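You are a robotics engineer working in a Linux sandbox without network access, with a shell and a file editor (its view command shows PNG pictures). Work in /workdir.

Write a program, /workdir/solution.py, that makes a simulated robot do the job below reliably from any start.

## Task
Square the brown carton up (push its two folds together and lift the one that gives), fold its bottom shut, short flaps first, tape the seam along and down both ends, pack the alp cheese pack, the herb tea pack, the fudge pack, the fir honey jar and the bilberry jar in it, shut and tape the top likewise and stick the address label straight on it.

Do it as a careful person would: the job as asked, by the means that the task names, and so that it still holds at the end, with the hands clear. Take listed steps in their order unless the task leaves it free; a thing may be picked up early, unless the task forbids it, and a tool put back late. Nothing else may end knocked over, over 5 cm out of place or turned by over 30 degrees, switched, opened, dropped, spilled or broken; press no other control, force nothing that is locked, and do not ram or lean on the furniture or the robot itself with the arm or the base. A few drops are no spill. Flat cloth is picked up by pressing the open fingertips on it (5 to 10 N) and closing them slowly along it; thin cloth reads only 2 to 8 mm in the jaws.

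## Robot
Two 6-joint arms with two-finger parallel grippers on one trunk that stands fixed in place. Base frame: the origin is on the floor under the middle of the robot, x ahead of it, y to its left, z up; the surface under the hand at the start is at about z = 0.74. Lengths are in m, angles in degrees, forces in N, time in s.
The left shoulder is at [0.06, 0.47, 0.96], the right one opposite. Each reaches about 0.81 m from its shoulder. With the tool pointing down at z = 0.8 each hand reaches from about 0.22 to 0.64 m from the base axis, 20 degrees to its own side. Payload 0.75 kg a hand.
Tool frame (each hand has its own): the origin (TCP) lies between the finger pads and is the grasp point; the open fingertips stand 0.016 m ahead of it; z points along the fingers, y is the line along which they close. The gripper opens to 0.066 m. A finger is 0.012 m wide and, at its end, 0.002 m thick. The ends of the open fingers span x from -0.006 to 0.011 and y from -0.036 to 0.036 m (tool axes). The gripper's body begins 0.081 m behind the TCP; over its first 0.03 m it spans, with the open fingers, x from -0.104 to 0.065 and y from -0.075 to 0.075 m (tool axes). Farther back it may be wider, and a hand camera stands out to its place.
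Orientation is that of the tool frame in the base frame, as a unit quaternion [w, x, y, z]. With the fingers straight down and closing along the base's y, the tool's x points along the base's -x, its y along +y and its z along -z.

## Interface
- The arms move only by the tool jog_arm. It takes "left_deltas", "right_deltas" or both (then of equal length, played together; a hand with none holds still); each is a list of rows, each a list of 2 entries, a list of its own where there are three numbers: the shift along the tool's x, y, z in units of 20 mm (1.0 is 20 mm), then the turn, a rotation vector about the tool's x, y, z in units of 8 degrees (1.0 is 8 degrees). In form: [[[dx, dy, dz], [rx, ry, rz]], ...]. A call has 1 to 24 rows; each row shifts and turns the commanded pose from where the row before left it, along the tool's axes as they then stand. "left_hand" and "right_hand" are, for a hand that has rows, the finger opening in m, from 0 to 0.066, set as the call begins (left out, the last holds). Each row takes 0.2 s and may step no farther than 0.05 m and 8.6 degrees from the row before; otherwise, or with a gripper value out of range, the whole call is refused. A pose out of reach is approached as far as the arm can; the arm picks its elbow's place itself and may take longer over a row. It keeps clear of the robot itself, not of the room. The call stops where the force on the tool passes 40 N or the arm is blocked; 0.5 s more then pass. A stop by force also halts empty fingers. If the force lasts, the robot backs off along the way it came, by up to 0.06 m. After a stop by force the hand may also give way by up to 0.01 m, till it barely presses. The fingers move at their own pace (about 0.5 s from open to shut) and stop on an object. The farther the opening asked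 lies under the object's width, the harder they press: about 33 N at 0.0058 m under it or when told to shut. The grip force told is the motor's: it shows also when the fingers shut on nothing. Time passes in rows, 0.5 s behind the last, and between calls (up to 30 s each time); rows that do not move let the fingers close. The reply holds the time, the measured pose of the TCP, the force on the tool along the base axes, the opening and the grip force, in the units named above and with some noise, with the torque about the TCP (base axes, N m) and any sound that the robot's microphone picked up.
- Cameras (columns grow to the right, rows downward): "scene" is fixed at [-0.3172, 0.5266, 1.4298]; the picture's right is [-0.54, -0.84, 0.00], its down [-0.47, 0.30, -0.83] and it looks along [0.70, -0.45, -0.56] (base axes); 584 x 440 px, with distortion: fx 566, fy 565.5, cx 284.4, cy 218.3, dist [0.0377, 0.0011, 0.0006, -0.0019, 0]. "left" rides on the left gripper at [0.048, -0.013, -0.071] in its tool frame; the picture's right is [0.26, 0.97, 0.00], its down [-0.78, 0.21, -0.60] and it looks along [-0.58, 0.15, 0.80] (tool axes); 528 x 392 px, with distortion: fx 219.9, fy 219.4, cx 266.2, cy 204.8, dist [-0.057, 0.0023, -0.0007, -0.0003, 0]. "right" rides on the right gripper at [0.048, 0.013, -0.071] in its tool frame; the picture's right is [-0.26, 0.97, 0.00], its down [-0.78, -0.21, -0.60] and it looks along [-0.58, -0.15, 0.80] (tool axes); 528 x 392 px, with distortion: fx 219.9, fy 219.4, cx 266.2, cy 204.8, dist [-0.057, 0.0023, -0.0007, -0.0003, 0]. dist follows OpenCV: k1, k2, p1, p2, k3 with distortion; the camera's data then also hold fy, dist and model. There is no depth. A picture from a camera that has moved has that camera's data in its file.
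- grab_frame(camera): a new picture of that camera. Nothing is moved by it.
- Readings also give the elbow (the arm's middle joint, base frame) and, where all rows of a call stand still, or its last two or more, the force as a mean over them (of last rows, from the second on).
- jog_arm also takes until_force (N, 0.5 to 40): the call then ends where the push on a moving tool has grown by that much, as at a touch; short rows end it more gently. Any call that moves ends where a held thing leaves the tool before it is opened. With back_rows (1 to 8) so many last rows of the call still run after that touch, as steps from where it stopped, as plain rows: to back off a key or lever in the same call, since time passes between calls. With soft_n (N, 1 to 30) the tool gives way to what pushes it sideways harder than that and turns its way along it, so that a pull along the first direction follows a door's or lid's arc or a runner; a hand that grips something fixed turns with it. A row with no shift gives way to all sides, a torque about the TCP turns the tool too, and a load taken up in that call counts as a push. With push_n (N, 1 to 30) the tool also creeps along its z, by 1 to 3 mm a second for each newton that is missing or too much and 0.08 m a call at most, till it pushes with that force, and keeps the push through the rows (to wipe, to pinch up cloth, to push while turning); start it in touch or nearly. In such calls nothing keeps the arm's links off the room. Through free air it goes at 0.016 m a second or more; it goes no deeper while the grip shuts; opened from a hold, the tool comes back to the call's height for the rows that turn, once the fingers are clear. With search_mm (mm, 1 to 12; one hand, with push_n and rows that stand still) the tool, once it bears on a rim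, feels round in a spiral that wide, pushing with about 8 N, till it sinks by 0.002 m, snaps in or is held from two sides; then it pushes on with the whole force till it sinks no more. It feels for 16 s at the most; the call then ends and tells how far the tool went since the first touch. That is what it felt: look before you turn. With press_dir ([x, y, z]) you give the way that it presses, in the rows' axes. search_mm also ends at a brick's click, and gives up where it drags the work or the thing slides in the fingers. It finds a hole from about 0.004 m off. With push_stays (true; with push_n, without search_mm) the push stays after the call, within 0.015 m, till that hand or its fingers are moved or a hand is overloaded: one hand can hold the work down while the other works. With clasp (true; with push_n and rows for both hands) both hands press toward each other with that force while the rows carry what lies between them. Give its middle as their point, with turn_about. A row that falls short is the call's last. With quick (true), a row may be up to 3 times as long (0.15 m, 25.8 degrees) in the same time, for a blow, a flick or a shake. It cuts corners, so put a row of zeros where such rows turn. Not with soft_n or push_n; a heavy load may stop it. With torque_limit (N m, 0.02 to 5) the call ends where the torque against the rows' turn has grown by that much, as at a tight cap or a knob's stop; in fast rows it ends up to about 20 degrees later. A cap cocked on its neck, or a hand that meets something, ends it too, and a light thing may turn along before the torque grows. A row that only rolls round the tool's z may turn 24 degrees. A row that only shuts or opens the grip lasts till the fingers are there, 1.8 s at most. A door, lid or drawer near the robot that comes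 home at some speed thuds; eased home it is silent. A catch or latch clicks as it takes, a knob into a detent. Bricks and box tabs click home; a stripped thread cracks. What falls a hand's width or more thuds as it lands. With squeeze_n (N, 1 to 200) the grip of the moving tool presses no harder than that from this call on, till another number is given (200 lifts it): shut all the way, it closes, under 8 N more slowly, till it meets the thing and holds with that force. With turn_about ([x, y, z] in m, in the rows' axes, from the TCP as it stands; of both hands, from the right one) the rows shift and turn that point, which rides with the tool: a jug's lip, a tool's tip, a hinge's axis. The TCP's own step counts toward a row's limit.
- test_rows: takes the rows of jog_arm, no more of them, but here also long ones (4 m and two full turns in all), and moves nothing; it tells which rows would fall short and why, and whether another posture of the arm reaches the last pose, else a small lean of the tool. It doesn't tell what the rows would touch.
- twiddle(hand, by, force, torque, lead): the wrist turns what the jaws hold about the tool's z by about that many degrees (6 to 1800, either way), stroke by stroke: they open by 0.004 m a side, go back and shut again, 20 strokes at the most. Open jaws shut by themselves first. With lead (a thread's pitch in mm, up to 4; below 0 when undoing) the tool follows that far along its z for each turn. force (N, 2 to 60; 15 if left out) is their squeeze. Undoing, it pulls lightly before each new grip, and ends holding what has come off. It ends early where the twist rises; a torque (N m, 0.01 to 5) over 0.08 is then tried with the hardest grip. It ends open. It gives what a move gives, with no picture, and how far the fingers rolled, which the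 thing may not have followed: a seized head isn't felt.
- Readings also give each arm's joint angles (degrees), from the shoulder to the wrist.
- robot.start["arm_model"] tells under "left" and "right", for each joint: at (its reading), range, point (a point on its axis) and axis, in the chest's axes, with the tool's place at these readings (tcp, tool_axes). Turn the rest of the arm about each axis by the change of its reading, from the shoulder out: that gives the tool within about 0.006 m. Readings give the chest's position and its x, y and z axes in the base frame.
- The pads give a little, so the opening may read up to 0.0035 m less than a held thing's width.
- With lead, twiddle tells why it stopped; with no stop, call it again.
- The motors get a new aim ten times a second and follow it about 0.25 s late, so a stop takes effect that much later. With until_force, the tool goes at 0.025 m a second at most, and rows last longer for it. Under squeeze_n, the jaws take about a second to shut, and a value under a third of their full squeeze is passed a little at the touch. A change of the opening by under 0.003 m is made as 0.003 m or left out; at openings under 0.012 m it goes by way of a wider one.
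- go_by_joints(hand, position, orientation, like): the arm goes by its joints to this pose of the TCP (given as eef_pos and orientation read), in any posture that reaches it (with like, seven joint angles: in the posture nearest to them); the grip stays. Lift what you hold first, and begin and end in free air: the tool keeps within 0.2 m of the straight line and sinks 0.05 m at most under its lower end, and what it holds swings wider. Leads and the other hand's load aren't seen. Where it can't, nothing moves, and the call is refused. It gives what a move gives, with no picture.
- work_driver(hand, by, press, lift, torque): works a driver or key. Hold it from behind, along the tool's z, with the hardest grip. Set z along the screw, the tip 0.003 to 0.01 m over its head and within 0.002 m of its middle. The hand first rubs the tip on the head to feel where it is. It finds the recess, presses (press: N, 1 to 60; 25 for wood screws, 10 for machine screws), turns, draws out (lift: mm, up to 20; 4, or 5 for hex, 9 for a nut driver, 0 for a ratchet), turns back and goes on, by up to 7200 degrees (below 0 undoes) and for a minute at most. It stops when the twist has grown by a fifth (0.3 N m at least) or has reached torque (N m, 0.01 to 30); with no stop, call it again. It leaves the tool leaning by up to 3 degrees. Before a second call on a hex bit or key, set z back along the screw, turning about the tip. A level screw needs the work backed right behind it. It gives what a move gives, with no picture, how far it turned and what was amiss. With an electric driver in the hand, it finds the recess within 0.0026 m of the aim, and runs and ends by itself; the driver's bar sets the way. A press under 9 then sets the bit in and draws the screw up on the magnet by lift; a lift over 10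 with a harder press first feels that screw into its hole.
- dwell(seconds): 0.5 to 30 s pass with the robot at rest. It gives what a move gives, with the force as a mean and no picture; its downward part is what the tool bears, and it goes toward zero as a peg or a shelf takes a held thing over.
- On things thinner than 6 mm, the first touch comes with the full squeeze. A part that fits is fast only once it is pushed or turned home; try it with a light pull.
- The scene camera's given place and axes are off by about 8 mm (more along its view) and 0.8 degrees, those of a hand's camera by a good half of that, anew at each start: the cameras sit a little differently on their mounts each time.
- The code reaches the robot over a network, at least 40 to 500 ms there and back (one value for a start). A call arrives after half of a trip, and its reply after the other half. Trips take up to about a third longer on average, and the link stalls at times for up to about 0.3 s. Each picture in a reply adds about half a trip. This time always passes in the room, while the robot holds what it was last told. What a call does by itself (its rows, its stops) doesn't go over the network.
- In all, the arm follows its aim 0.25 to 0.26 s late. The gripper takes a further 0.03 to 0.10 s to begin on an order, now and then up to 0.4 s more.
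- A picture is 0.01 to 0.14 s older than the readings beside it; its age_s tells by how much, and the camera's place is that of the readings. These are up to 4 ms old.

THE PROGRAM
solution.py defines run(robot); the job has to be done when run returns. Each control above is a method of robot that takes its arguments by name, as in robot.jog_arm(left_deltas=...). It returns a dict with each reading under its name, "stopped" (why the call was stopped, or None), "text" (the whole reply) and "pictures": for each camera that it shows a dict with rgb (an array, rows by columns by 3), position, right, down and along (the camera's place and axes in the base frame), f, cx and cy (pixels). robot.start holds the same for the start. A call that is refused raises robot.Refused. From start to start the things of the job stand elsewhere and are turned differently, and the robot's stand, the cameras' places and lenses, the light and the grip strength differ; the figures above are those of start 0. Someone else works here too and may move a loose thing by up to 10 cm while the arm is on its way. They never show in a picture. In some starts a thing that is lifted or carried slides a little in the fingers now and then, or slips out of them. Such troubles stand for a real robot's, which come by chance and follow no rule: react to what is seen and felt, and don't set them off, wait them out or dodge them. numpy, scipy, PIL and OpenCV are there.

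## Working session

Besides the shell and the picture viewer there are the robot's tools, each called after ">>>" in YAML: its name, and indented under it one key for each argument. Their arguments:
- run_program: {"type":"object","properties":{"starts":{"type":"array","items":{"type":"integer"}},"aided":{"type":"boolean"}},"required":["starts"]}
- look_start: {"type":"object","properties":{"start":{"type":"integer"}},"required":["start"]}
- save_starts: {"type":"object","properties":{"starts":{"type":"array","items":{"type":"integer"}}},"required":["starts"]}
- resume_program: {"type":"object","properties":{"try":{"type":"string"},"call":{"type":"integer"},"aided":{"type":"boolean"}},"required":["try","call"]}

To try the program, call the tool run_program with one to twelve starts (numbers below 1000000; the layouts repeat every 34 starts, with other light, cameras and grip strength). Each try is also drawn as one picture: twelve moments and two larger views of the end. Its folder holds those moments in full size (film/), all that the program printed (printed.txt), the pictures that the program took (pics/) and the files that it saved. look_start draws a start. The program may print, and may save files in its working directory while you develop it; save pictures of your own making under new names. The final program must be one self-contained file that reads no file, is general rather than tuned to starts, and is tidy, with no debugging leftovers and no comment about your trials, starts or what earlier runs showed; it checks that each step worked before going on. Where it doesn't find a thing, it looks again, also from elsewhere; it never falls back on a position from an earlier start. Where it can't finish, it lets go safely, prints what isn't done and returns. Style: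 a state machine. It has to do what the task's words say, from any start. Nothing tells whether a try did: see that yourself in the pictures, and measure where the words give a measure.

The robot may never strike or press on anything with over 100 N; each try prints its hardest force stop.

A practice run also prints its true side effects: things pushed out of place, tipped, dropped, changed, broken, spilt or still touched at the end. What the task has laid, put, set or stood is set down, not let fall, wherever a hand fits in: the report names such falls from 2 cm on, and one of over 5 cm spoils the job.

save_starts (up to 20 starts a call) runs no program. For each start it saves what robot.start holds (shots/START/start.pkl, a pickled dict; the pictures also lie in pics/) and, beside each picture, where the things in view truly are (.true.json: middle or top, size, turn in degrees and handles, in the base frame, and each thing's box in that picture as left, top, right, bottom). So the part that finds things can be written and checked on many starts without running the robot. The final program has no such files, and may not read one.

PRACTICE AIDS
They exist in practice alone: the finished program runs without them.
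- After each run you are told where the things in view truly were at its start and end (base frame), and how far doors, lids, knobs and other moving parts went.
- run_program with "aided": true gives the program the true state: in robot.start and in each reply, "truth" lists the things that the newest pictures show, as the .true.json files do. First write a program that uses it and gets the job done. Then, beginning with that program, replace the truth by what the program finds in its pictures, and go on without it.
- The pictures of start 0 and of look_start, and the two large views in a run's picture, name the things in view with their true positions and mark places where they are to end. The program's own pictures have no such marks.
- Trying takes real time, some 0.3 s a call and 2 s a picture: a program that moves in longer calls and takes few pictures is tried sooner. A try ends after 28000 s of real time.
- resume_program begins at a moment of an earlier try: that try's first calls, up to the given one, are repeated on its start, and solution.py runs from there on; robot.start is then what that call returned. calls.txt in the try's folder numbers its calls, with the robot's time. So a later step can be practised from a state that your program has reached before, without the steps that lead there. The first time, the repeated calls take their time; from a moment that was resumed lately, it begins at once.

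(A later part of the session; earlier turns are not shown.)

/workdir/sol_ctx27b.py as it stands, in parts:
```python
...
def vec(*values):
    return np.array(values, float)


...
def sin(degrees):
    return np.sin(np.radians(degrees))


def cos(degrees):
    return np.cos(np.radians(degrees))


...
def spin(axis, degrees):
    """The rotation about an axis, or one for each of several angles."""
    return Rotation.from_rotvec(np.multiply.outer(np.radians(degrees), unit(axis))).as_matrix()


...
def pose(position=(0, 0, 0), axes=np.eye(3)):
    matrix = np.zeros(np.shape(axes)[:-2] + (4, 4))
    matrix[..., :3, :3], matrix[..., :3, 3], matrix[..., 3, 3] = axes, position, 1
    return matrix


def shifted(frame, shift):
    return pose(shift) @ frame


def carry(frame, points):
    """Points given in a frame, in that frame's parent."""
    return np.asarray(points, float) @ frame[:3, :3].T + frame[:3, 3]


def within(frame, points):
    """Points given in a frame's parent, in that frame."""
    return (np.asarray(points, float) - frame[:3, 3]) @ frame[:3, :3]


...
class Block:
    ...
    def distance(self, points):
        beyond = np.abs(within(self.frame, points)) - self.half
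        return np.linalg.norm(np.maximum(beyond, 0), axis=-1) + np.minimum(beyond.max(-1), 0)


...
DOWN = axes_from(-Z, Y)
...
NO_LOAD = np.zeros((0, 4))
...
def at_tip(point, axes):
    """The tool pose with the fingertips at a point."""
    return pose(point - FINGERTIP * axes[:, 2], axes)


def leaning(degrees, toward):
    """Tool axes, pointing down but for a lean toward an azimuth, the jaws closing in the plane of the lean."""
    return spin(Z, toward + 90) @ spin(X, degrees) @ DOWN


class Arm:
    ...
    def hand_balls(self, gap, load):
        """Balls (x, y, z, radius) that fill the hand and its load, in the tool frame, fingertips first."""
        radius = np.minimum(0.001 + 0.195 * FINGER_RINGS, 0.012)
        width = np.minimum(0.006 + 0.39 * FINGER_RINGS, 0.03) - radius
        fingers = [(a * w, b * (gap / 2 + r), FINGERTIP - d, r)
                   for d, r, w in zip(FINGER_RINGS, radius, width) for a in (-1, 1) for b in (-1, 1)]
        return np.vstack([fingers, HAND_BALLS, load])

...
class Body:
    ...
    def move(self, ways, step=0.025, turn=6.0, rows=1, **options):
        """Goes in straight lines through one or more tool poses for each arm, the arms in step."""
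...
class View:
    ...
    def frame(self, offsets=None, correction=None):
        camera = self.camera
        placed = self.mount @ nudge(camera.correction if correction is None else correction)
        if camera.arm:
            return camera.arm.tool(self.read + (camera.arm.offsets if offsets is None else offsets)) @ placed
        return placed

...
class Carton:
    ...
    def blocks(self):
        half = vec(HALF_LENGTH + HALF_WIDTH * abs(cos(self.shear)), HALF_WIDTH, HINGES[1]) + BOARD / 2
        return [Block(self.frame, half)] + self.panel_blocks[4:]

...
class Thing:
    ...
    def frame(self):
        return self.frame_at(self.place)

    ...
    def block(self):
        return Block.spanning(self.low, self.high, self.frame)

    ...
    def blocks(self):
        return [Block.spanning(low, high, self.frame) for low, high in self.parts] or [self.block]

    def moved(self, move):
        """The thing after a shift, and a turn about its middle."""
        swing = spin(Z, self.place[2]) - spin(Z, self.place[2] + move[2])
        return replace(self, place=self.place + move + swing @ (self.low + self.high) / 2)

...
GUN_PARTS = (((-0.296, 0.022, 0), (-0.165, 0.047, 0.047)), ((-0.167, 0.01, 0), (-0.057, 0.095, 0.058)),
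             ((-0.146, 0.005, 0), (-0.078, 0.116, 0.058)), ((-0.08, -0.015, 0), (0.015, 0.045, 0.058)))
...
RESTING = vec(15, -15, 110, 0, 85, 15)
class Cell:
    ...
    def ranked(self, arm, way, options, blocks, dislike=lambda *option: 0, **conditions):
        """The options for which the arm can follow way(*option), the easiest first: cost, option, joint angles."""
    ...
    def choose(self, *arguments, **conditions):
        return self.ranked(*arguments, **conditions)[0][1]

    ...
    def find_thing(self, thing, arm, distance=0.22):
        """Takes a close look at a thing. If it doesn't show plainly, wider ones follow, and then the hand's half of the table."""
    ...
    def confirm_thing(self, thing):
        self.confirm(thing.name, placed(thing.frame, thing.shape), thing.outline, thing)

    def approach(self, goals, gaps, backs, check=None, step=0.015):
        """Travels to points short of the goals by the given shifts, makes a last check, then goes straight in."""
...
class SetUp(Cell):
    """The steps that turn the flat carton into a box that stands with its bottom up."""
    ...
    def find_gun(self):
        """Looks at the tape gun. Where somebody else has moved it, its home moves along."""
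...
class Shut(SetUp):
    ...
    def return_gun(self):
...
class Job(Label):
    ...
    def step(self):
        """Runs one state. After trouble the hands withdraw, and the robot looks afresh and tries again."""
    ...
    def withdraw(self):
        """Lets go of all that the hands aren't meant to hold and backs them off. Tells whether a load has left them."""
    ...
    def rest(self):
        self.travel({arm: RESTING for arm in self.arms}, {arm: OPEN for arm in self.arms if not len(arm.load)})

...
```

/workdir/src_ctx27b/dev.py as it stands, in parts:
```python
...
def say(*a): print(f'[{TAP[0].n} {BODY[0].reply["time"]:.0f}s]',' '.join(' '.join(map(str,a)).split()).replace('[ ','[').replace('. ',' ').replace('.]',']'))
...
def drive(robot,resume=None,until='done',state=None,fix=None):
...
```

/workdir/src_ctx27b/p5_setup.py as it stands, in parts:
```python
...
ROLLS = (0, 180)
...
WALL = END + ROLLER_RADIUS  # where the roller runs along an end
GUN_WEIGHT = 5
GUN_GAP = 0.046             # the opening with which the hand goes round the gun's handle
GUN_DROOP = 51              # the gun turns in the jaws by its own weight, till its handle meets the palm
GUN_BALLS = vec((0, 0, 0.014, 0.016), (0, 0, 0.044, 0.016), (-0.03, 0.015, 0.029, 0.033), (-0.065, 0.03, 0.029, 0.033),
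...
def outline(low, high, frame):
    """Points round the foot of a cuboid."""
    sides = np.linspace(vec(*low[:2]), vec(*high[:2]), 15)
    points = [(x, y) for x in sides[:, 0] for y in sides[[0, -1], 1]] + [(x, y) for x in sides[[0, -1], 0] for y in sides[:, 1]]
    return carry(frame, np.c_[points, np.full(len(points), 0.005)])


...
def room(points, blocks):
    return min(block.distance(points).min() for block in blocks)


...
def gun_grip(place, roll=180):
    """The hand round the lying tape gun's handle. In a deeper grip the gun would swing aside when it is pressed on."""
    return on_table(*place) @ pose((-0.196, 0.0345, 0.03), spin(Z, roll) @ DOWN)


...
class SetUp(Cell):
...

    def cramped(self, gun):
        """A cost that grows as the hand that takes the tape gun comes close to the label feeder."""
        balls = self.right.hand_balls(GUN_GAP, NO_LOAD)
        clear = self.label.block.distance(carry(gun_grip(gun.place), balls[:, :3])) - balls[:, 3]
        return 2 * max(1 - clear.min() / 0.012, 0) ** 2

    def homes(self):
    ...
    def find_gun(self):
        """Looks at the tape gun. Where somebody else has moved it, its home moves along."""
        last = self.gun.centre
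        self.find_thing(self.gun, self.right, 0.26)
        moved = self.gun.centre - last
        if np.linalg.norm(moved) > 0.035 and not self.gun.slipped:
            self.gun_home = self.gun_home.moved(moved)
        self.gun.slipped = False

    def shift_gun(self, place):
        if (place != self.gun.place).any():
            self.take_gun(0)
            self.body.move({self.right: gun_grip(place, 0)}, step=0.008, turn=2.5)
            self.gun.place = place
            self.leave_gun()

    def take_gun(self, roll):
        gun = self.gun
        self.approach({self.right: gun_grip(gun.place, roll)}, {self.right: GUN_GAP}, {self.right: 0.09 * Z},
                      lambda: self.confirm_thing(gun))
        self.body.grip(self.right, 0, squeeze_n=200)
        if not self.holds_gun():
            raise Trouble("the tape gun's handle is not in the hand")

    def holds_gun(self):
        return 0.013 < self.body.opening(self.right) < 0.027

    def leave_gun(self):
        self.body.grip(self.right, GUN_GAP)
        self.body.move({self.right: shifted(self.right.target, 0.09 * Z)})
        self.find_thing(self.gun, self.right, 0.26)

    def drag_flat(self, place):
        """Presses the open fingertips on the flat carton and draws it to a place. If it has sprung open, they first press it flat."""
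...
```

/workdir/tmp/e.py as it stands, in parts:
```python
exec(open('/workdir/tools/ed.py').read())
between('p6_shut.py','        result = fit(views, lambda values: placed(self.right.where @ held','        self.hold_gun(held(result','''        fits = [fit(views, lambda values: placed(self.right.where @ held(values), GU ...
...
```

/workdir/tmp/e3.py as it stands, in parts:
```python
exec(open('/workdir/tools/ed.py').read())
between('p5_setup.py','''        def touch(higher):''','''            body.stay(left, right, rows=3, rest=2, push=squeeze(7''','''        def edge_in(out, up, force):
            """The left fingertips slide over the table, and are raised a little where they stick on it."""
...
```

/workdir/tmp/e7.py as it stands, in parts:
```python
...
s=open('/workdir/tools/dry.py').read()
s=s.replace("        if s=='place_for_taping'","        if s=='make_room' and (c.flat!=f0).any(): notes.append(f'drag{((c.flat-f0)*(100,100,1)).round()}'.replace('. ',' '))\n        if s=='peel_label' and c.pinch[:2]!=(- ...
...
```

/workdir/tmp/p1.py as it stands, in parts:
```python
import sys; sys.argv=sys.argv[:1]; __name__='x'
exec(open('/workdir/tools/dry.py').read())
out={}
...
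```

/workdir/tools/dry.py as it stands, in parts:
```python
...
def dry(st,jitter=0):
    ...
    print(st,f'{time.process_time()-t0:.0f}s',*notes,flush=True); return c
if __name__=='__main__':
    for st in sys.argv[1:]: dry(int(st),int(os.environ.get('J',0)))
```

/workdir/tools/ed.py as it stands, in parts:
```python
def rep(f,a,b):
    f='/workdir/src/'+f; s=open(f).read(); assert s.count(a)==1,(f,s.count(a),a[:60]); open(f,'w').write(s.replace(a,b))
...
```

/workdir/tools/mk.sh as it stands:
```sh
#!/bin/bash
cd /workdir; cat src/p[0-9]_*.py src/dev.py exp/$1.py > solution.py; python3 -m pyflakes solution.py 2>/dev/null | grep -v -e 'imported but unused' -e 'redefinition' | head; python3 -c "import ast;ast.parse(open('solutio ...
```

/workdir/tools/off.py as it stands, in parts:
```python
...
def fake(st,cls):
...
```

```bash
cd /workdir; cat > tmp/e1.py <<'EOF'
exec(open('/workdir/tools/ed.py').read())
rep('p5_setup.py','''    def cramped(self, gun):
        """A cost that grows as the hand that takes the tape gun comes close to the label feeder."""
        balls = self.right.hand_balls(GUN_GAP, NO_LOAD)
        clear = self.label.block.distance(carry(gun_grip(gun.place), balls[:, :3])) - balls[:, 3]
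        return 2 * max(1 - clear.min() / 0.012, 0) ** 2
''','''    def feeder_room(self, gun):
        """The room between the hand that takes the tape gun and the label feeder."""
        balls = self.right.hand_balls(GUN_GAP, NO_LOAD)
        return np.min(self.label.block.distance(carry(gun_grip(gun.place), balls[:, :3])) - balls[:, 3])

    def cramped(self, gun):
        """A cost that grows as that room runs short."""
        return 2 * max(1 - self.feeder_room(gun) / 0.012, 0) ** 2
''')
rep('p5_setup.py','''        """Looks at the tape gun. Where somebody else has moved it, its home moves along."""''',
'''        """Looks at the tape gun and sees to it that it can be taken. Where somebody else has moved it, its home moves along."""''')
rep('p5_setup.py','''        self.gun.slipped = False

''','''        self.gun.slipped = False
        for _ in range(2):
            if self.feeder_room(self.gun) < 0.003 * (1 + self.attempt):
                self.free_gun()

    def free_gun(self):
        """Draws the tape gun's handle away from the label feeder, with one finger of the open hand behind it."""
        right, gun = self.right, self.gun
        side = np.sign(HANDLE - within(gun.frame, self.label.centre)[1])

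        def way(along, lean, roll):
            behind = vec(along, HANDLE - 0.019 * side, 0.034)
            hand = gun.frame @ at_tip(behind + GUN_GAP / 2 * vec(0, side * cos(lean), -sin(lean)),
                                      leaning(lean, 90 * side) @ spin(Z, roll))
            return [hand @ pose(-0.07 * Z), hand, shifted(hand, 0.042 * side * gun.frame[:3, 1])]

        options = itertools.product((-0.2, -0.22, -0.24, -0.26, -0.28), (0, 10, 20, 28), ROLLS)
        above, hand, end = way(*self.choose(right, way, options, self.blocks(gun), lambda along, lean, _: lean / 100 - 3 * along,
                                            gap=GUN_GAP, touching=False))
        self.approach({right: hand}, {right: GUN_GAP}, {right: (above - hand)[:3, 3]}, lambda: self.confirm_thing(gun), 0.01)
        gun.place = gun.place + (end - hand)[:3, 3] / 3
        self.body.move({right: end}, step=0.006)
        self.body.move({right: end @ pose(-0.07 * Z)}, step=0.015)
        self.find_thing(gun, right, 0.26)

''')
rep('p5_setup.py','''GUN_WEIGHT = 5
''','''GUN_WEIGHT = 5
HANDLE = 0.0345             # where the handle's middle lies across the gun
''')
rep('p5_setup.py','pose((-0.196, 0.0345, 0.03)','pose((-0.196, HANDLE, 0.03)')
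EOF
python3 tmp/e1.py; grep -n "HANDLE" src/*.py | head; sed -n '/^def fake/,$p' tools/off.py | head -30
cat > tmp/fg.py <<'EOF'
import sys; sys.argv=sys.argv[:1]
src=open('/workdir/tools/dry.py').read().split("if __name__")[0]; exec(src)
for st in range(34):
    c=fake(st,Job); g0=c.gun.place.copy(); r0=c.feeder_room(c.gun); rng=np.random.default_rng(st); out=[]
    c.flat=None
    for a in c.arms: a.read=a.aim=RESTING.copy(); a.sent=a.aim.copy()
    class Stop(Exception): pass
    _ch=c.choose
    def ch(*a,**k): raise Stop(c.ranked(*a,**k)[0])
    c.choose=ch
    for k in range(8):
        gun=replace(c.gun,place=g0).moved(vec(rng.uniform(-0.04,0.06),0,rng.uniform(-18,18)))
        pts=lambda g:np.vstack([outline(lo[:2],hi[:2],g.frame) for lo,hi in GUN_PARTS])
        want=rng.uniform(0.0005,0.01); d=-gun.frame[:3,1]*(1,1,0)
        for _ in range(200):
            if room(pts(gun),c.label.blocks)<want: break
            gun=replace(gun,place=gun.place+0.001*d)
        else: continue
        c.gun.place=gun.place; r=c.feeder_room(c.gun)
        if r>0.003: continue
        try: c.free_gun()
        except Stop as e: out.append(f"{r*1000:.0f}:{e.args[0][1][0]*100:.0f}/{e.args[0][1][1]}/{e.args[0][0]-0.6:.1f}")
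        except NoWay: out.append(f'{r*1000:.0f}:NO')
    print(st,f'{r0*1000:.0f}',*out)
EOF
python3 tmp/fg.py
```

```text
src/p5_setup.py:15:HANDLE = 0.0345             # where the handle's middle lies across the gun
src/p5_setup.py:116:    return on_table(*place) @ pose((-0.196, HANDLE, 0.03), spin(Z, roll) @ DOWN)
src/p5_setup.py:251:        side = np.sign(HANDLE - within(gun.frame, self.label.centre)[1])
src/p5_setup.py:254:            behind = vec(along, HANDLE - 0.019 * side, 0.034)
def fake(st,cls):
    sys.path.insert(0,'/workdir/tools'); import layouts as LY
    L=pickle.load(open('/workdir/tmp/lay.pkl','rb'))[st]; T={**L['T'],**LY.layout(st)}; c=cls(types.SimpleNamespace(start=pickle.load(open(f'/workdir/shots/{st}/start.pkl','rb'))))
    o,_,_,a=LY.carton(T); c.flat=np.r_[o,a]; c.loose=[]; c.missing=[]
    for g in c.goods+[c.gun,c.label]:
        t=T.get(g.name if g is not c.gun else 'red tape gun')
        if not t: c.missing.append(g.name); continue
        F=on_table(*t['centre'][:2],t['yaw']+90*(g is c.label))
        if g is c.gun: F=F@pose((0.141,-0.051,0))
        g.place=np.r_[F[:2,3],wrap(azimuth(F[:3,0]))]; c.loose.append(g)
    foot=T['leaflet']['centre'][0]-0.115 if 'leaflet' in T else 0.66
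    c.edge=foot-0.42; c.fixed=[Block.spanning((0,-0.36,-0.1),(0.2,0.36,0.31),pose((foot-0.01,0,TABLE),spin(Y,22)))]
    if L['leaflet'] is not None: c.edge=L['edge']; c.fixed[0].frame=L['leaflet']
    M=pickle.load(open('/workdir/tmp/lay2.pkl','rb'))[st]
    if L['leaflet'] is None:
        if 'leaflet' not in T:
            foot=max(M['leaflet'][0,3]-0.12,max(g.place[0] for g in c.goods)+0.07,c.flat[0]+0.24); c.fixed=[Block.spanning((0,-0.36,-0.1),(0.2,0.36,0.31),pose((foot-0.01,0,TABLE),spin(Y,22)))]
        c.edge=M['edge']
    if c.gun.place is None and M['gun'] is not None: c.gun.place=M['gun']; c.loose.append(c.gun)
    if c.gun.place is None: c.gun.place=c.flat+(0.18,-0.34,0); c.gun.place[2]=0; c.loose.append(c.gun)
    c.gun_home=None
    for a in c.arms: a.aim=RESTING.copy()
    return c
class _Load(pickle.Unpickler):
    def persistent_load(s,name): return None if name=='tap' else globals()[name]
def snap(run,n): return _Load(open(f'/workdir/runs/{run}/snap_{n}.pkl','rb')).load()
def say(*a): print(' '.join(' '.join(map(str,a)).split()).replace('[ ','[').replace('. ',' ').replace('.]',']'))
def rig(run):
    r=Rig(run); ex=pickle.load(open(r.dir+'/extra.pkl','rb'))
    for a,o in zip(r.arms,ex['offsets']): a.offsets=o
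0 84 -2:-20/10/0.2 -22:-28/28/1.0 -1:-20/10/0.2
1 33 -16:-20/28/0.6 -16:-24/20/0.5 -16:-26/20/0.6 -18:-26/0/0.3 -18:-28/28/0.8 -7:-20/20/0.3
2 41 -19:-28/10/0.4 -19:-28/0/0.4 -12:-28/28/0.8 -18:-28/20/0.5
3 15 0:-20/10/0.2 1:-20/10/0.2 -18:-28/0/0.3 -14:-24/20/0.5 -14:-28/10/0.4 -18:-26/28/0.8
4 81
5 33 -12:-20/20/0.5 -18:-20/28/1.8 -8:-20/20/0.3 -16:-26/20/0.6 -18:-28/20/0.8
6 61 -15:-20/28/0.5 -13:-28/0/0.3 -1:-22/0/0.2
7 47 -18:-20/28/1.4 -7:-20/28/1.7 -17:-20/28/0.8 -12:-20/20/0.5
8 56
9 33 -11:-20/20/0.3 -15:-20/28/0.5 -11:-20/20/0.4 -16:-28/0/0.4 -18:-26/0/0.3 -7:-22/10/0.3 -18:-28/10/0.5 2:-20/10/0.2
10 25 -13:-24/20/0.4 -18:-26/0/0.3 -6:-20/20/0.3 -5:-20/20/0.3 -10:-20/20/0.3 -12:-22/20/0.4 -18:-28/10/0.5 -12:-20/20/0.4
11 19 -9:-26/0/0.3 -18:-28/10/0.5 -18:-28/0/0.4 -10:-20/20/0.4 -11:-20/20/0.5 -18:-26/0/0.3
12 83
13 54 -12:-24/0/0.2 -14:-26/0/0.3 -15:-28/0/0.3 -8:-28/28/1.0
14 26 -10:-20/20/0.4 -17:-20/28/0.8 -17:-20/28/0.7 -18:-28/28/1.2 -18:-20/28/1.0 -4:-20/10/0.3 -11:-20/20/0.4 -18:-20/28/1.6
15 33 -15:-20/28/0.6 -17:-26/0/0.3 -9:-20/20/0.3 -11:-20/20/0.4 -15:-20/28/0.6 -18:-28/20/0.7 -12:-20/20/0.5 -12:-20/20/0.4
16 37 -18:-28/0/0.3 -22:-28/0/0.3 -7:-20/20/0.4 -6:-28/0/0.4 -17:-26/0/0.3 -14:-20/20/0.9 -18:-26/0/0.3
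17 45 -5:-22/0/0.2 -9:-22/0/0.1 -2:-22/0/0.1 -10:-22/0/0.1
18 34 -20:-20/28/2.7 -15:-20/28/0.6 -22:-28/28/2.8 1:-22/0/0.2 -15:-20/28/0.6 -23:NO -18:-20/28/2.3
19 47 -18:-26/0/0.3 -20:-26/0/0.3 -4:-20/20/0.5 -18:-24/0/0.2 -18:-24/0/0.2 -18:-28/10/0.5 2:-22/0/0.2
20 61 -18:-26/0/0.3 -17:-26/0/0.3 -19:-28/28/2.2 -15:-26/0/0.3
21 48 1:-22/0/0.1
22 36 -12:-26/0/0.3 -18:-28/20/0.6 -18:-28/28/2.5 -19:-28/20/0.6 -13:-28/28/1.4 -18:-20/28/2.2
23 28 -18:-20/28/1.7 -16:-26/0/0.3 -17:-28/0/0.3 -2:-20/10/0.2 -18:-28/0/0.3 -18:-20/28/1.3 -17:-20/28/0.8
24 50 -17:-26/0/0.3 2:-22/0/0.1
25 26 -11:-20/20/0.4 -18:-26/0/0.3 -19:-28/0/0.3 -18:-28/0/0.4 -0:-20/10/0.2 -18:-26/0/0.3
26 61 -13:-24/0/0.2 -3:-20/20/0.3 -4:-24/0/0.2 -14:-22/0/0.2 -15:-20/28/0.5 -18:-24/0/0.2 -18:-28/0/0.4
27 15 -18:-28/20/0.6 -18:-20/28/1.2 -18:-20/28/1.5 -6:-20/20/0.3 -20:-26/10/1.6 -18:-28/20/0.8 -6:-22/10/0.2
28 21 -16:-20/28/0.7 -17:-20/28/0.7 1:-20/10/0.2
29 33 -12:-28/0/0.3 -18:-28/0/0.4 -9:-20/20/0.3 -18:-28/0/0.3 -18:-28/0/0.3 -14:-28/0/0.3
30 34 -17:-26/0/0.3 -11:-20/20/0.4 -7:-20/20/0.3 -18:-20/28/1.0 -18:-20/28/0.8 -16:-20/28/0.6
31 75
32 26 -7:-24/0/0.2 -18:-28/0/0.3 -11:-20/20/0.5 -10:-26/0/0.3 -13:-20/28/0.6 -17:-28/0/0.3 0:-22/0/0.2
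33 49 -16:-20/28/0.6 -18:-28/10/0.6 -18:-20/28/2.0 -12:-28/0/0.4 -14:-26/0/0.3 -11:-20/20/0.4 -15:-20/28/0.6 -17:-20/28/0.7
```

```bash
cd /workdir; cat > exp/fg.py <<'EOF'
def main(robot):
    job=drive(robot,until='gather'); r=job.right; b=job.body
    job.gun_home=job.gun.moved(np.zeros(3)); job.find_gun(); lab=job.label.place.copy()
    def gap_along(parts):
        g=job.gun; d=-g.frame[:3,1]; pts=np.vstack([outline(lo[:2],hi[:2],g.frame) for lo,hi in parts])
        for k in range(70):
            if room(pts+0.001*k*d,job.label.blocks)<0.002: break
        return 0.001*k
    def push(x,y,d):
        g=job.gun
        def way(roll): 
            h=g.frame@at_tip(vec(x,y+0.012,0.025),spin(Z,roll)@DOWN); return [shifted(h,0.07*Z),h,shifted(h,-(d+0.01)*g.frame[:3,1])]
        a,h,e=way(*job.choose(r,way,zip(ROLLS),[],gap=0))
        job.approach({r:h},{r:0},{r:0.07*Z}); b.move({r:e},step=0.006); b.move({r:shifted(e,0.07*Z+0.01*g.frame[:3,1])})
        g.place=g.place-0.5*d*vec(*g.frame[:2,1],0); job.find_thing(g,r,0.26); say('PUSHED',round(d,3),'room',round(job.feeder_room(g),4))
    for it in range(2):
        try:
            push(-0.125,0.114,gap_along(GUN_PARTS))
            push(-0.215,0.0445,min(0.75*gap_along(GUN_PARTS[:1]),0.03))
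            if job.feeder_room(job.gun)>-0.008: push(-0.125,0.114,gap_along(GUN_PARTS))
        except Trouble as e:
            say('EXPTROUBLE',e); job.withdraw()
        job.gun.slipped=True; job.state='fetch_gun'; job.failures.clear()
        while job.state=='fetch_gun': say('FETCH'); job.step()
        say('NOW',job.state,'room',round(job.feeder_room(job.gun),4))
        if job.state!='tape': break
        job.return_gun(); say('BACK room',round(job.feeder_room(job.gun),4))
    job.rest()
_fg=SetUp.free_gun
def fg(s):
    say('FREE from',round(s.feeder_room(s.gun),4),s.gun.place); _fg(s); say('FREED to',round(s.feeder_room(s.gun),4),s.gun.place)
SetUp.free_gun=fg
EOF
bash tools/mk.sh fg
```

```text
(no output)
```

>>> run_program:
  starts: [23,14,18,27,10,33]
  aided: true

```text
start 23: the program ran to its end; ended at 294 s after 163 calls; force stops 1, the hardest at 47 N; side effects: none; picture: runs/114_start23/film.png
truly, at the start (base frame, m): brown carton middle [0.418, 0.085, 0.742], turned -90.0 degrees; alp cheese pack middle [0.294, 0.259, 0.761], turned 21.0 degrees; brown carton inside top [0.368, 0.085, 0.828], turned -90.0 degrees; herb tea pack middle [0.342, 0.406, 0.762], turned -75.0 degrees; fudge pack middle [0.574, 0.297, 0.756], turned -161.0 degrees; fir honey jar middle [0.504, 0.48, 0.764], turned 170.0 degrees; bilberry jar middle [0.458, 0.356, 0.764], turned 95.0 degrees; address label middle [0.393, -0.45, 0.815], turned -90.0 degrees; brown carton back bottom flap middle [0.319, -0.085, 0.752], turned to 0.0 degrees (shut 90.0, open 0.0); brown carton back wall middle [0.418, -0.085, 0.752], turned to 178.0 degrees (shut 90.0, open 0.0); brown carton right bottom flap middle [0.323, -0.12, 0.745], turned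 to -0.0 degrees (shut 90.0, open 0.0); brown carton right wall middle [0.418, -0.12, 0.745], turned to 2.0 degrees (shut 90.0, open 0.0); brown carton front bottom flap middle [0.319, 0.085, 0.742], turned to 0.0 degrees (shut 90.0, open 0.0); brown carton back top flap middle [0.517, -0.085, 0.752], turned to 0.0 degrees (shut 90.0, open 0.0); brown carton left bottom flap middle [0.323, 0.12, 0.749], turned to 0.0 degrees (shut 90.0, open 0.0); brown carton left wall middle [0.418, 0.12, 0.749], turned to 2.0 degrees (shut 90.0, open 0.0)
truly, at the end (base frame, m): brown carton middle [0.418, 0.085, 0.742], turned -90.0 degrees; alp cheese pack middle [0.294, 0.259, 0.761], turned 21.0 degrees; brown carton inside top [0.368, 0.085, 0.828], turned -90.0 degrees; herb tea pack middle [0.342, 0.406, 0.762], turned -75.0 degrees; fudge pack middle [0.574, 0.297, 0.756], turned -161.0 degrees; fir honey jar middle [0.504, 0.48, 0.764], turned 170.0 degrees; bilberry jar middle [0.458, 0.356, 0.764], turned 95.0 degrees; address label middle [0.393, -0.45, 0.815], turned -90.0 degrees; label feeder middle [0.419, -0.45, 0.777], turned -90.0 degrees; red tape gun middle [0.452, -0.311, 0.769], turned -29.0 degrees; brown carton left bottom flap middle [0.323, 0.12, 0.749], turned to 0.0 degrees (shut 90.0, open 0.0); brown carton right bottom flap middle [0.323, -0.12, 0.745], turned to -0.0 degrees (shut 90.0, open 0.0); brown carton left wall middle [0.418, 0.12, 0.749], turned to 2.0 degrees (shut 90.0, open 0.0); brown carton right wall middle [0.418, -0.12, 0.745], turned to 2.0 degrees (shut 90.0, open 0.0); brown carton back bottom flap middle [0.319, -0.085, 0.752], turned to 0.0 degrees (shut 90.0, open 0.0); brown carton front bottom flap middle [0.319, 0.085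, 0.742], turned to 0.0 degrees (shut 90.0, open 0.0)
truly, parts that move: brown carton back bottom flap turns from 90 (shut) to 0 (open) degrees: 0 at the start, 0 to 0 on the way, 0 at the end; brown carton back wall turns from 90 (shut) to 0 (open) degrees: 178 at the start, 178 to 178 on the way, 178 at the end; brown carton right bottom flap turns from 90 (shut) to 0 (open) degrees: -0 at the start, -0 to -0 on the way, -0 at the end; brown carton right wall turns from 90 (shut) to 0 (open) degrees: 2 at the start, 2 to 2 on the way, 2 at the end; brown carton front bottom flap turns from 90 (shut) to 0 (open) degrees: 0 at the start, 0 to 0 on the way, 0 at the end; brown carton back top flap turns from 90 (shut) to 0 (open) degrees: 0 at the start, 0 to 0 on the way, 0 at the end; brown carton left bottom flap turns from 90 (shut) to 0 (open) degrees: 0 at the start, 0 to 0 on the way, 0 at the end; brown carton left wall turns from 90 (shut) to 0 (open) degrees: 2 at the start, 2 to 2 on the way, 2 at the end

start 14: the program ran to its end; ended at 282 s after 162 calls; force stops 0; side effects: none; picture: runs/114_start14/film.png
truly, at the start (base frame, m): brown carton middle [0.418, 0.185, 0.742], turned -90.0 degrees; alp cheese pack middle [0.325, 0.599, 0.761], turned 145.0 degrees; brown carton inside top [0.368, 0.185, 0.828], turned -90.0 degrees; herb tea pack middle [0.349, 0.374, 0.762], turned -170.0 degrees; fudge pack middle [0.542, 0.551, 0.756], turned 47.0 degrees; fir honey jar middle [0.304, 0.496, 0.764], turned -117.0 degrees; bilberry jar middle [0.449, 0.589, 0.764], turned -148.0 degrees; address label middle [0.393, -0.35, 0.815], turned -90.0 degrees; brown carton back bottom flap middle [0.319, 0.015, 0.752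], turned to 0.0 degrees (shut 90.0, open 0.0); brown carton back wall middle [0.418, 0.015, 0.752], turned to 178.0 degrees (shut 90.0, open 0.0); brown carton back top flap middle [0.517, 0.015, 0.752], turned to 0.0 degrees (shut 90.0, open 0.0); red tape gun middle [0.432, -0.193, 0.769], turned 5.0 degrees; brown carton front bottom flap middle [0.319, 0.185, 0.742], turned to 0.0 degrees (shut 90.0, open 0.0); brown carton left bottom flap middle [0.323, 0.22, 0.749], turned to 0.0 degrees (shut 90.0, open 0.0); brown carton left wall middle [0.418, 0.22, 0.749], turned to 2.0 degrees (shut 90.0, open 0.0); brown carton front top flap middle [0.517, 0.185, 0.742], turned to 0.0 degrees (shut 90.0, open 0.0)
truly, at the end (base frame, m): brown carton middle [0.418, 0.185, 0.742], turned -90.0 degrees; alp cheese pack middle [0.325, 0.599, 0.761], turned 145.0 degrees; brown carton inside top [0.368, 0.185, 0.828], turned -90.0 degrees; herb tea pack middle [0.349, 0.374, 0.762], turned -170.0 degrees; fudge pack middle [0.542, 0.551, 0.756], turned 47.0 degrees; fir honey jar middle [0.304, 0.496, 0.764], turned -117.0 degrees; bilberry jar middle [0.449, 0.589, 0.764], turned -148.0 degrees; address label middle [0.393, -0.351, 0.815], turned -90.0 degrees; label feeder middle [0.419, -0.35, 0.777], turned -90.0 degrees; brown carton left bottom flap middle [0.323, 0.22, 0.749], turned to 0.0 degrees (shut 90.0, open 0.0); red tape gun middle [0.45, -0.223, 0.769], turned -18.0 degrees; brown carton left wall middle [0.418, 0.22, 0.749], turned to 2.0 degrees (shut 90.0, open 0.0); brown carton front bottom flap middle [0.319, 0.185, 0.742], turned to 0.0 degrees (shut 90.0, open 0.0); brown carton left top flap middle [0.513, 0.22, 0.749], turned to 0.0 degrees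 (shut 90.0, open 0.0); brown carton front top flap middle [0.517, 0.185, 0.742], turned to 0.0 degrees (shut 90.0, open 0.0)
truly, parts that move: brown carton back bottom flap turns from 90 (shut) to 0 (open) degrees: 0 at the start, 0 to 0 on the way, 0 at the end; brown carton back wall turns from 90 (shut) to 0 (open) degrees: 178 at the start, 178 to 178 on the way, 178 at the end; brown carton back top flap turns from 90 (shut) to 0 (open) degrees: 0 at the start, 0 to 0 on the way, 0 at the end; brown carton front bottom flap turns from 90 (shut) to 0 (open) degrees: 0 at the start, 0 to 0 on the way, 0 at the end; brown carton left bottom flap turns from 90 (shut) to 0 (open) degrees: 0 at the start, 0 to 0 on the way, 0 at the end; brown carton left wall turns from 90 (shut) to 0 (open) degrees: 2 at the start, 2 to 2 on the way, 2 at the end; brown carton front top flap turns from 90 (shut) to 0 (open) degrees: 0 at the start, 0 to 0 on the way, 0 at the end; brown carton left top flap turns from 90 (shut) to 0 (open) degrees: 0 at the start, 0 to 0 on the way, 0 at the end

start 18: the program ran to its end; ended at 124 s after 86 calls; force stops 0; side effects: none; picture: runs/114_start18/film.png
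truly, at the start (base frame, m): alp cheese pack middle [0.287, 0.506, 0.761], turned -31.0 degrees; brown carton inside top [0.358, 0.215, 0.828], turned -105.0 degrees; herb tea pack middle [0.595, 0.359, 0.762], turned 116.0 degrees; fudge pack middle [0.412, 0.472, 0.756], turned 167.0 degrees; fir honey jar middle [0.423, 0.58, 0.764], turned -157.0 degrees; bilberry jar middle [0.568, 0.466, 0.764], turned -91.0 degrees; address label middle [0.41, -0.445, 0.815], turned -85.0 degrees; brown carton back bottom flap middle [0.266, 0.065, 0.752], turned to 0.0 degrees (shut 90.0, open 0.0); brown carton back wall middle [0.361, 0.038, 0.752], turned to 178.0 degrees (shut 90.0, open 0.0); brown carton back top flap middle [0.456, 0.012, 0.752], turned to 0.0 degrees (shut 90.0, open 0.0); brown carton front bottom flap middle [0.311, 0.228, 0.742], turned to 0.0 degrees (shut 90.0, open 0.0); brown carton left bottom flap middle [0.324, 0.261, 0.749], turned to 0.0 degrees (shut 90.0, open 0.0); brown carton left wall middle [0.416, 0.236, 0.749], turned to 2.0 degrees (shut 90.0, open 0.0); brown carton front top flap middle [0.501, 0.176, 0.742], turned to 0.0 degrees (shut 90.0, open 0.0); brown carton left top flap middle [0.507, 0.211, 0.749], turned to 0.0 degrees (shut 90.0, open 0.0); red tape gun middle [0.513, -0.277, 0.769], turned 0.0 degrees
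truly, at the end (base frame, m): brown carton middle [0.406, 0.202, 0.742], turned -105.0 degrees; alp cheese pack middle [0.287, 0.506, 0.761], turned -31.0 degrees; brown carton inside top [0.358, 0.215, 0.828], turned -105.0 degrees; herb tea pack middle [0.595, 0.359, 0.762], turned 116.0 degrees; fudge pack middle [0.412, 0.472, 0.756], turned 167.0 degrees; fir honey jar middle [0.423, 0.58, 0.764], turned -157.0 degrees; bilberry jar middle [0.568, 0.466, 0.764], turned -91.0 degrees; address label middle [0.41, -0.445, 0.815], turned -85.0 degrees; label feeder middle [0.436, -0.443, 0.777], turned -85.0 degrees; brown carton left bottom flap middle [0.324, 0.261, 0.749], turned to 0.0 degrees (shut 90.0, open 0.0); brown carton front bottom flap middle [0.311, 0.228, 0.742], turned to 0.0 degrees (shut 90.0, open 0.0); brown carton left wall middle [0.416, 0.236, 0.749], turned to 2.0 degrees (shut 90.0, open 0.0); red tape gun middle [0.513, -0.341, 0.769], turned 8.0 degrees; brown carton left top flap middle [0.507, 0.211, 0.749], turned to 0.0 degrees (shut 90.0, open 0.0); brown carton front top flap middle [0.501, 0.176, 0.742], turned to 0.0 degrees (shut 90.0, open 0.0); brown carton back bottom flap middle [0.266, 0.065, 0.752], turned to 0.0 degrees (shut 90.0, open 0.0)
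truly, parts that move: brown carton back bottom flap turns from 90 (shut) to 0 (open) degrees: 0 at the start, 0 to 0 on the way, 0 at the end; brown carton back wall turns from 90 (shut) to 0 (open) degrees: 178 at the start, 178 to 178 on the way, 178 at the end; brown carton back top flap turns from 90 (shut) to 0 (open) degrees: 0 at the start, 0 to 0 on the way, 0 at the end; brown carton front bottom flap turns from 90 (shut) to 0 (open) degrees: 0 at the start, 0 to 0 on the way, 0 at the end; brown carton left bottom flap turns from 90 (shut) to 0 (open) degrees: 0 at the start, 0 to 0 on the way, 0 at the end; brown carton left wall turns from 90 (shut) to 0 (open) degrees: 2 at the start, 2 to 2 on the way, 2 at the end; brown carton front top flap turns from 90 (shut) to 0 (open) degrees: 0 at the start, 0 to 0 on the way, 0 at the end; brown carton left top flap turns from 90 (shut) to 0 (open) degrees: 0 at the start, 0 to 0 on the way, 0 at the end

start 27: the program ran to its end; ended at 346 s after 169 calls; force stops 0; side effects: none; picture: runs/114_start27/film.png
truly, at the start (base frame, m): brown carton middle [0.332, -0.044, 0.742], turned -83.0 degrees; alp cheese pack middle [0.235, 0.16, 0.761], turned -178.0 degrees; brown carton inside top [0.283, -0.05, 0.829], turned -83.0 degrees; herb tea pack middle [0.353, 0.177, 0.762], turned -159.0 degrees; fudge pack middle [0.541, 0.236, 0.756], turned 147.0 degrees; fir honey jar middle [0.492, 0.342, 0.764], turned -28.0 degrees; bilberry jar middle [0.247, 0.318, 0.764], turned 175.0 degrees; address label middle [0.32, -0.553, 0.815], turned -94.0 degrees; brown carton left wall middle [0.328, -0.009, 0.749], turned to 2.0 degrees (shut 90.0, open 0.0); brown carton front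 top flap middle [0.43, -0.032, 0.742], turned to 0.0 degrees (shut 90.0, open 0.0); brown carton left top flap middle [0.422, 0.003, 0.749], turned to 0.0 degrees (shut 90.0, open 0.0); brown carton back wall middle [0.353, -0.212, 0.752], turned to 178.0 degrees (shut 90.0, open 0.0); brown carton front bottom flap middle [0.234, -0.056, 0.742], turned to 0.0 degrees (shut 90.0, open 0.0); brown carton left bottom flap middle [0.234, -0.021, 0.749], turned to 0.0 degrees (shut 90.0, open 0.0); brown carton back top flap middle [0.451, -0.2, 0.752], turned to 0.0 degrees (shut 90.0, open 0.0); brown carton back bottom flap middle [0.255, -0.225, 0.752], turned to 0.0 degrees (shut 90.0, open 0.0)
truly, at the end (base frame, m): brown carton middle [0.332, -0.044, 0.742], turned -83.0 degrees; alp cheese pack middle [0.235, 0.16, 0.761], turned -178.0 degrees; brown carton inside top [0.283, -0.05, 0.828], turned -83.0 degrees; herb tea pack middle [0.353, 0.177, 0.762], turned -159.0 degrees; fudge pack middle [0.541, 0.236, 0.756], turned 147.0 degrees; fir honey jar middle [0.492, 0.342, 0.764], turned -28.0 degrees; bilberry jar middle [0.247, 0.318, 0.764], turned 175.0 degrees; address label middle [0.32, -0.553, 0.815], turned -94.0 degrees; red tape gun middle [0.378, -0.434, 0.769], turned -19.0 degrees; label feeder middle [0.345, -0.555, 0.777], turned -94.0 degrees; brown carton right bottom flap middle [0.263, -0.259, 0.745], turned to -0.0 degrees (shut 90.0, open 0.0); brown carton back wall middle [0.353, -0.212, 0.752], turned to 178.0 degrees (shut 90.0, open 0.0); brown carton back bottom flap middle [0.255, -0.225, 0.752], turned to 0.0 degrees (shut 90.0, open 0.0); brown carton back top flap middle [0.451, -0.2, 0.752], turned to 0.0 degrees (shut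 90.0, open 0.0)
truly, parts that move: brown carton left wall turns from 90 (shut) to 0 (open) degrees: 2 at the start, 2 to 2 on the way, 2 at the end; brown carton front top flap turns from 90 (shut) to 0 (open) degrees: 0 at the start, 0 to 0 on the way, 0 at the end; brown carton left top flap turns from 90 (shut) to 0 (open) degrees: 0 at the start, 0 to 0 on the way, 0 at the end; brown carton back wall turns from 90 (shut) to 0 (open) degrees: 178 at the start, 178 to 178 on the way, 178 at the end; brown carton front bottom flap turns from 90 (shut) to 0 (open) degrees: 0 at the start, 0 to 0 on the way, 0 at the end; brown carton left bottom flap turns from 90 (shut) to 0 (open) degrees: 0 at the start, 0 to 0 on the way, 0 at the end; brown carton back top flap turns from 90 (shut) to 0 (open) degrees: 0 at the start, 0 to 0 on the way, 0 at the end; brown carton back bottom flap turns from 90 (shut) to 0 (open) degrees: 0 at the start, 0 to 0 on the way, 0 at the end

start 10: the program ran to its end; ended at 285 s after 174 calls; force stops 0; side effects: none; picture: runs/114_start10/film.png
truly, at the start (base frame, m): brown carton middle [0.468, -0.015, 0.742], turned -90.0 degrees; alp cheese pack middle [0.343, 0.199, 0.761], turned -110.0 degrees; brown carton inside top [0.418, -0.015, 0.828], turned -90.0 degrees; herb tea pack middle [0.473, 0.191, 0.762], turned 85.0 degrees; fudge pack middle [0.599, 0.232, 0.756], turned -145.0 degrees; fir honey jar middle [0.36, 0.374, 0.764], turned 95.0 degrees; bilberry jar middle [0.532, 0.353, 0.764], turned 41.0 degrees; address label middle [0.443, -0.55, 0.815], turned -90.0 degrees; brown carton left bottom flap middle [0.373, 0.02, 0.749], turned to 0.0 degrees (shut 90.0, open 0.0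); brown carton left wall middle [0.468, 0.02, 0.749], turned to 2.0 degrees (shut 90.0, open 0.0); brown carton back bottom flap middle [0.369, -0.185, 0.752], turned to 0.0 degrees (shut 90.0, open 0.0); brown carton front bottom flap middle [0.369, -0.015, 0.742], turned to 0.0 degrees (shut 90.0, open 0.0); brown carton right bottom flap middle [0.373, -0.22, 0.745], turned to -0.0 degrees (shut 90.0, open 0.0); brown carton left top flap middle [0.563, 0.02, 0.749], turned to 0.0 degrees (shut 90.0, open 0.0); brown carton back wall middle [0.468, -0.185, 0.752], turned to 178.0 degrees (shut 90.0, open 0.0); brown carton front top flap middle [0.567, -0.015, 0.742], turned to 0.0 degrees (shut 90.0, open 0.0)
truly, at the end (base frame, m): brown carton middle [0.468, -0.015, 0.742], turned -90.0 degrees; alp cheese pack middle [0.343, 0.199, 0.761], turned -110.0 degrees; herb tea pack middle [0.473, 0.191, 0.762], turned 85.0 degrees; fudge pack middle [0.599, 0.232, 0.756], turned -145.0 degrees; fir honey jar middle [0.36, 0.374, 0.764], turned 95.0 degrees; bilberry jar middle [0.532, 0.353, 0.764], turned 41.0 degrees; address label middle [0.443, -0.55, 0.815], turned -90.0 degrees; label feeder middle [0.469, -0.55, 0.777], turned -90.0 degrees; red tape gun middle [0.508, -0.414, 0.769], turned -25.0 degrees; brown carton right bottom flap middle [0.373, -0.22, 0.745], turned to -0.0 degrees (shut 90.0, open 0.0); brown carton back bottom flap middle [0.369, -0.185, 0.752], turned to 0.0 degrees (shut 90.0, open 0.0); brown carton right wall middle [0.468, -0.22, 0.745], turned to 2.0 degrees (shut 90.0, open 0.0); brown carton back wall middle [0.468, -0.185, 0.752], turned to 178.0 degrees (shut 90.0, open 0.0); brown carton right top flap middle [0.563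, -0.22, 0.745], turned to -0.0 degrees (shut 90.0, open 0.0); brown carton back top flap middle [0.567, -0.185, 0.752], turned to 0.0 degrees (shut 90.0, open 0.0)
truly, parts that move: brown carton left bottom flap turns from 90 (shut) to 0 (open) degrees: 0 at the start, 0 to 0 on the way, 0 at the end; brown carton left wall turns from 90 (shut) to 0 (open) degrees: 2 at the start, 2 to 2 on the way, 2 at the end; brown carton back bottom flap turns from 90 (shut) to 0 (open) degrees: 0 at the start, 0 to 0 on the way, 0 at the end; brown carton front bottom flap turns from 90 (shut) to 0 (open) degrees: 0 at the start, 0 to 0 on the way, 0 at the end; brown carton right bottom flap turns from 90 (shut) to 0 (open) degrees: -0 at the start, -0 to -0 on the way, -0 at the end; brown carton left top flap turns from 90 (shut) to 0 (open) degrees: 0 at the start, 0 to 0 on the way, 0 at the end; brown carton back wall turns from 90 (shut) to 0 (open) degrees: 178 at the start, 178 to 178 on the way, 178 at the end; brown carton front top flap turns from 90 (shut) to 0 (open) degrees: 0 at the start, 0 to 0 on the way, 0 at the end

start 33: the program ran to its end; ended at 135 s after 96 calls; force stops 0; side effects: none; picture: runs/114_start33/film.png
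truly, at the start (base frame, m): brown carton middle [0.396, 0.096, 0.742], turned -115.0 degrees; alp cheese pack middle [0.239, 0.306, 0.761], turned 168.0 degrees; brown carton inside top [0.352, 0.117, 0.828], turned -115.0 degrees; herb tea pack middle [0.355, 0.356, 0.762], turned -75.0 degrees; fudge pack middle [0.318, 0.494, 0.756], turned 28.0 degrees; fir honey jar middle [0.508, 0.38, 0.764], turned 174.0 degrees; bilberry jar middle [0.458, 0.291, 0.764], turned 101.0 degrees; address label middle [0.316, -0.456, 0.815], turned -94.0 degrees; brown carton back wall middle [0.325, -0.058, 0.752], turned to 178.0 degrees (shut 90.0, open 0.0); brown carton back bottom flap middle [0.235, -0.016, 0.752], turned to 0.0 degrees (shut 90.0, open 0.0); brown carton back top flap middle [0.414, -0.1, 0.752], turned to 0.0 degrees (shut 90.0, open 0.0); brown carton left wall middle [0.411, 0.128, 0.749], turned to 2.0 degrees (shut 90.0, open 0.0); brown carton front bottom flap middle [0.307, 0.138, 0.742], turned to 0.0 degrees (shut 90.0, open 0.0); brown carton front top flap middle [0.486, 0.054, 0.742], turned to 0.0 degrees (shut 90.0, open 0.0); brown carton left bottom flap middle [0.325, 0.168, 0.749], turned to 0.0 degrees (shut 90.0, open 0.0); brown carton left top flap middle [0.497, 0.087, 0.749], turned to 0.0 degrees (shut 90.0, open 0.0)
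truly, at the end (base frame, m): brown carton middle [0.396, 0.096, 0.742], turned -115.0 degrees; alp cheese pack middle [0.239, 0.306, 0.761], turned 168.0 degrees; brown carton inside top [0.352, 0.117, 0.828], turned -115.0 degrees; herb tea pack middle [0.355, 0.356, 0.762], turned -75.0 degrees; fudge pack middle [0.318, 0.494, 0.756], turned 28.0 degrees; fir honey jar middle [0.508, 0.38, 0.764], turned 174.0 degrees; bilberry jar middle [0.458, 0.291, 0.764], turned 101.0 degrees; address label middle [0.316, -0.456, 0.815], turned -94.0 degrees; label feeder middle [0.342, -0.458, 0.777], turned -94.0 degrees; red tape gun middle [0.444, -0.367, 0.769], turned 0.0 degrees; brown carton left bottom flap middle [0.325, 0.168, 0.749], turned to 0.0 degrees (shut 90.0, open 0.0); brown carton front bottom flap middle [0.307, 0.138, 0.742], turned to 0.0 degrees (shut 90.0, open 0.0); brown carton right top flap middle [0.396, -0.13, 0.745], turned to -0.0 degrees (shut 90.0, open 0.0); brown carton left wall middle [0.411, 0.128, 0.749], turned to 2.0 degrees (shut 90.0, open 0.0); brown carton back top flap middle [0.414, -0.1, 0.752], turned to 0.0 degrees (shut 90.0, open 0.0); brown carton right wall middle [0.31, -0.09, 0.745], turned to 2.0 degrees (shut 90.0, open 0.0)
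truly, parts that move: brown carton back wall turns from 90 (shut) to 0 (open) degrees: 178 at the start, 178 to 178 on the way, 178 at the end; brown carton back bottom flap turns from 90 (shut) to 0 (open) degrees: 0 at the start, 0 to 0 on the way, 0 at the end; brown carton back top flap turns from 90 (shut) to 0 (open) degrees: 0 at the start, 0 to 0 on the way, 0 at the end; brown carton left wall turns from 90 (shut) to 0 (open) degrees: 2 at the start, 2 to 2 on the way, 2 at the end; brown carton front bottom flap turns from 90 (shut) to 0 (open) degrees: 0 at the start, 0 to 0 on the way, 0 at the end; brown carton front top flap turns from 90 (shut) to 0 (open) degrees: 0 at the start, 0 to 0 on the way, 0 at the end; brown carton left bottom flap turns from 90 (shut) to 0 (open) degrees: 0 at the start, 0 to 0 on the way, 0 at the end; brown carton left top flap turns from 90 (shut) to 0 (open) degrees: 0 at the start, 0 to 0 on the way, 0 at the end
```

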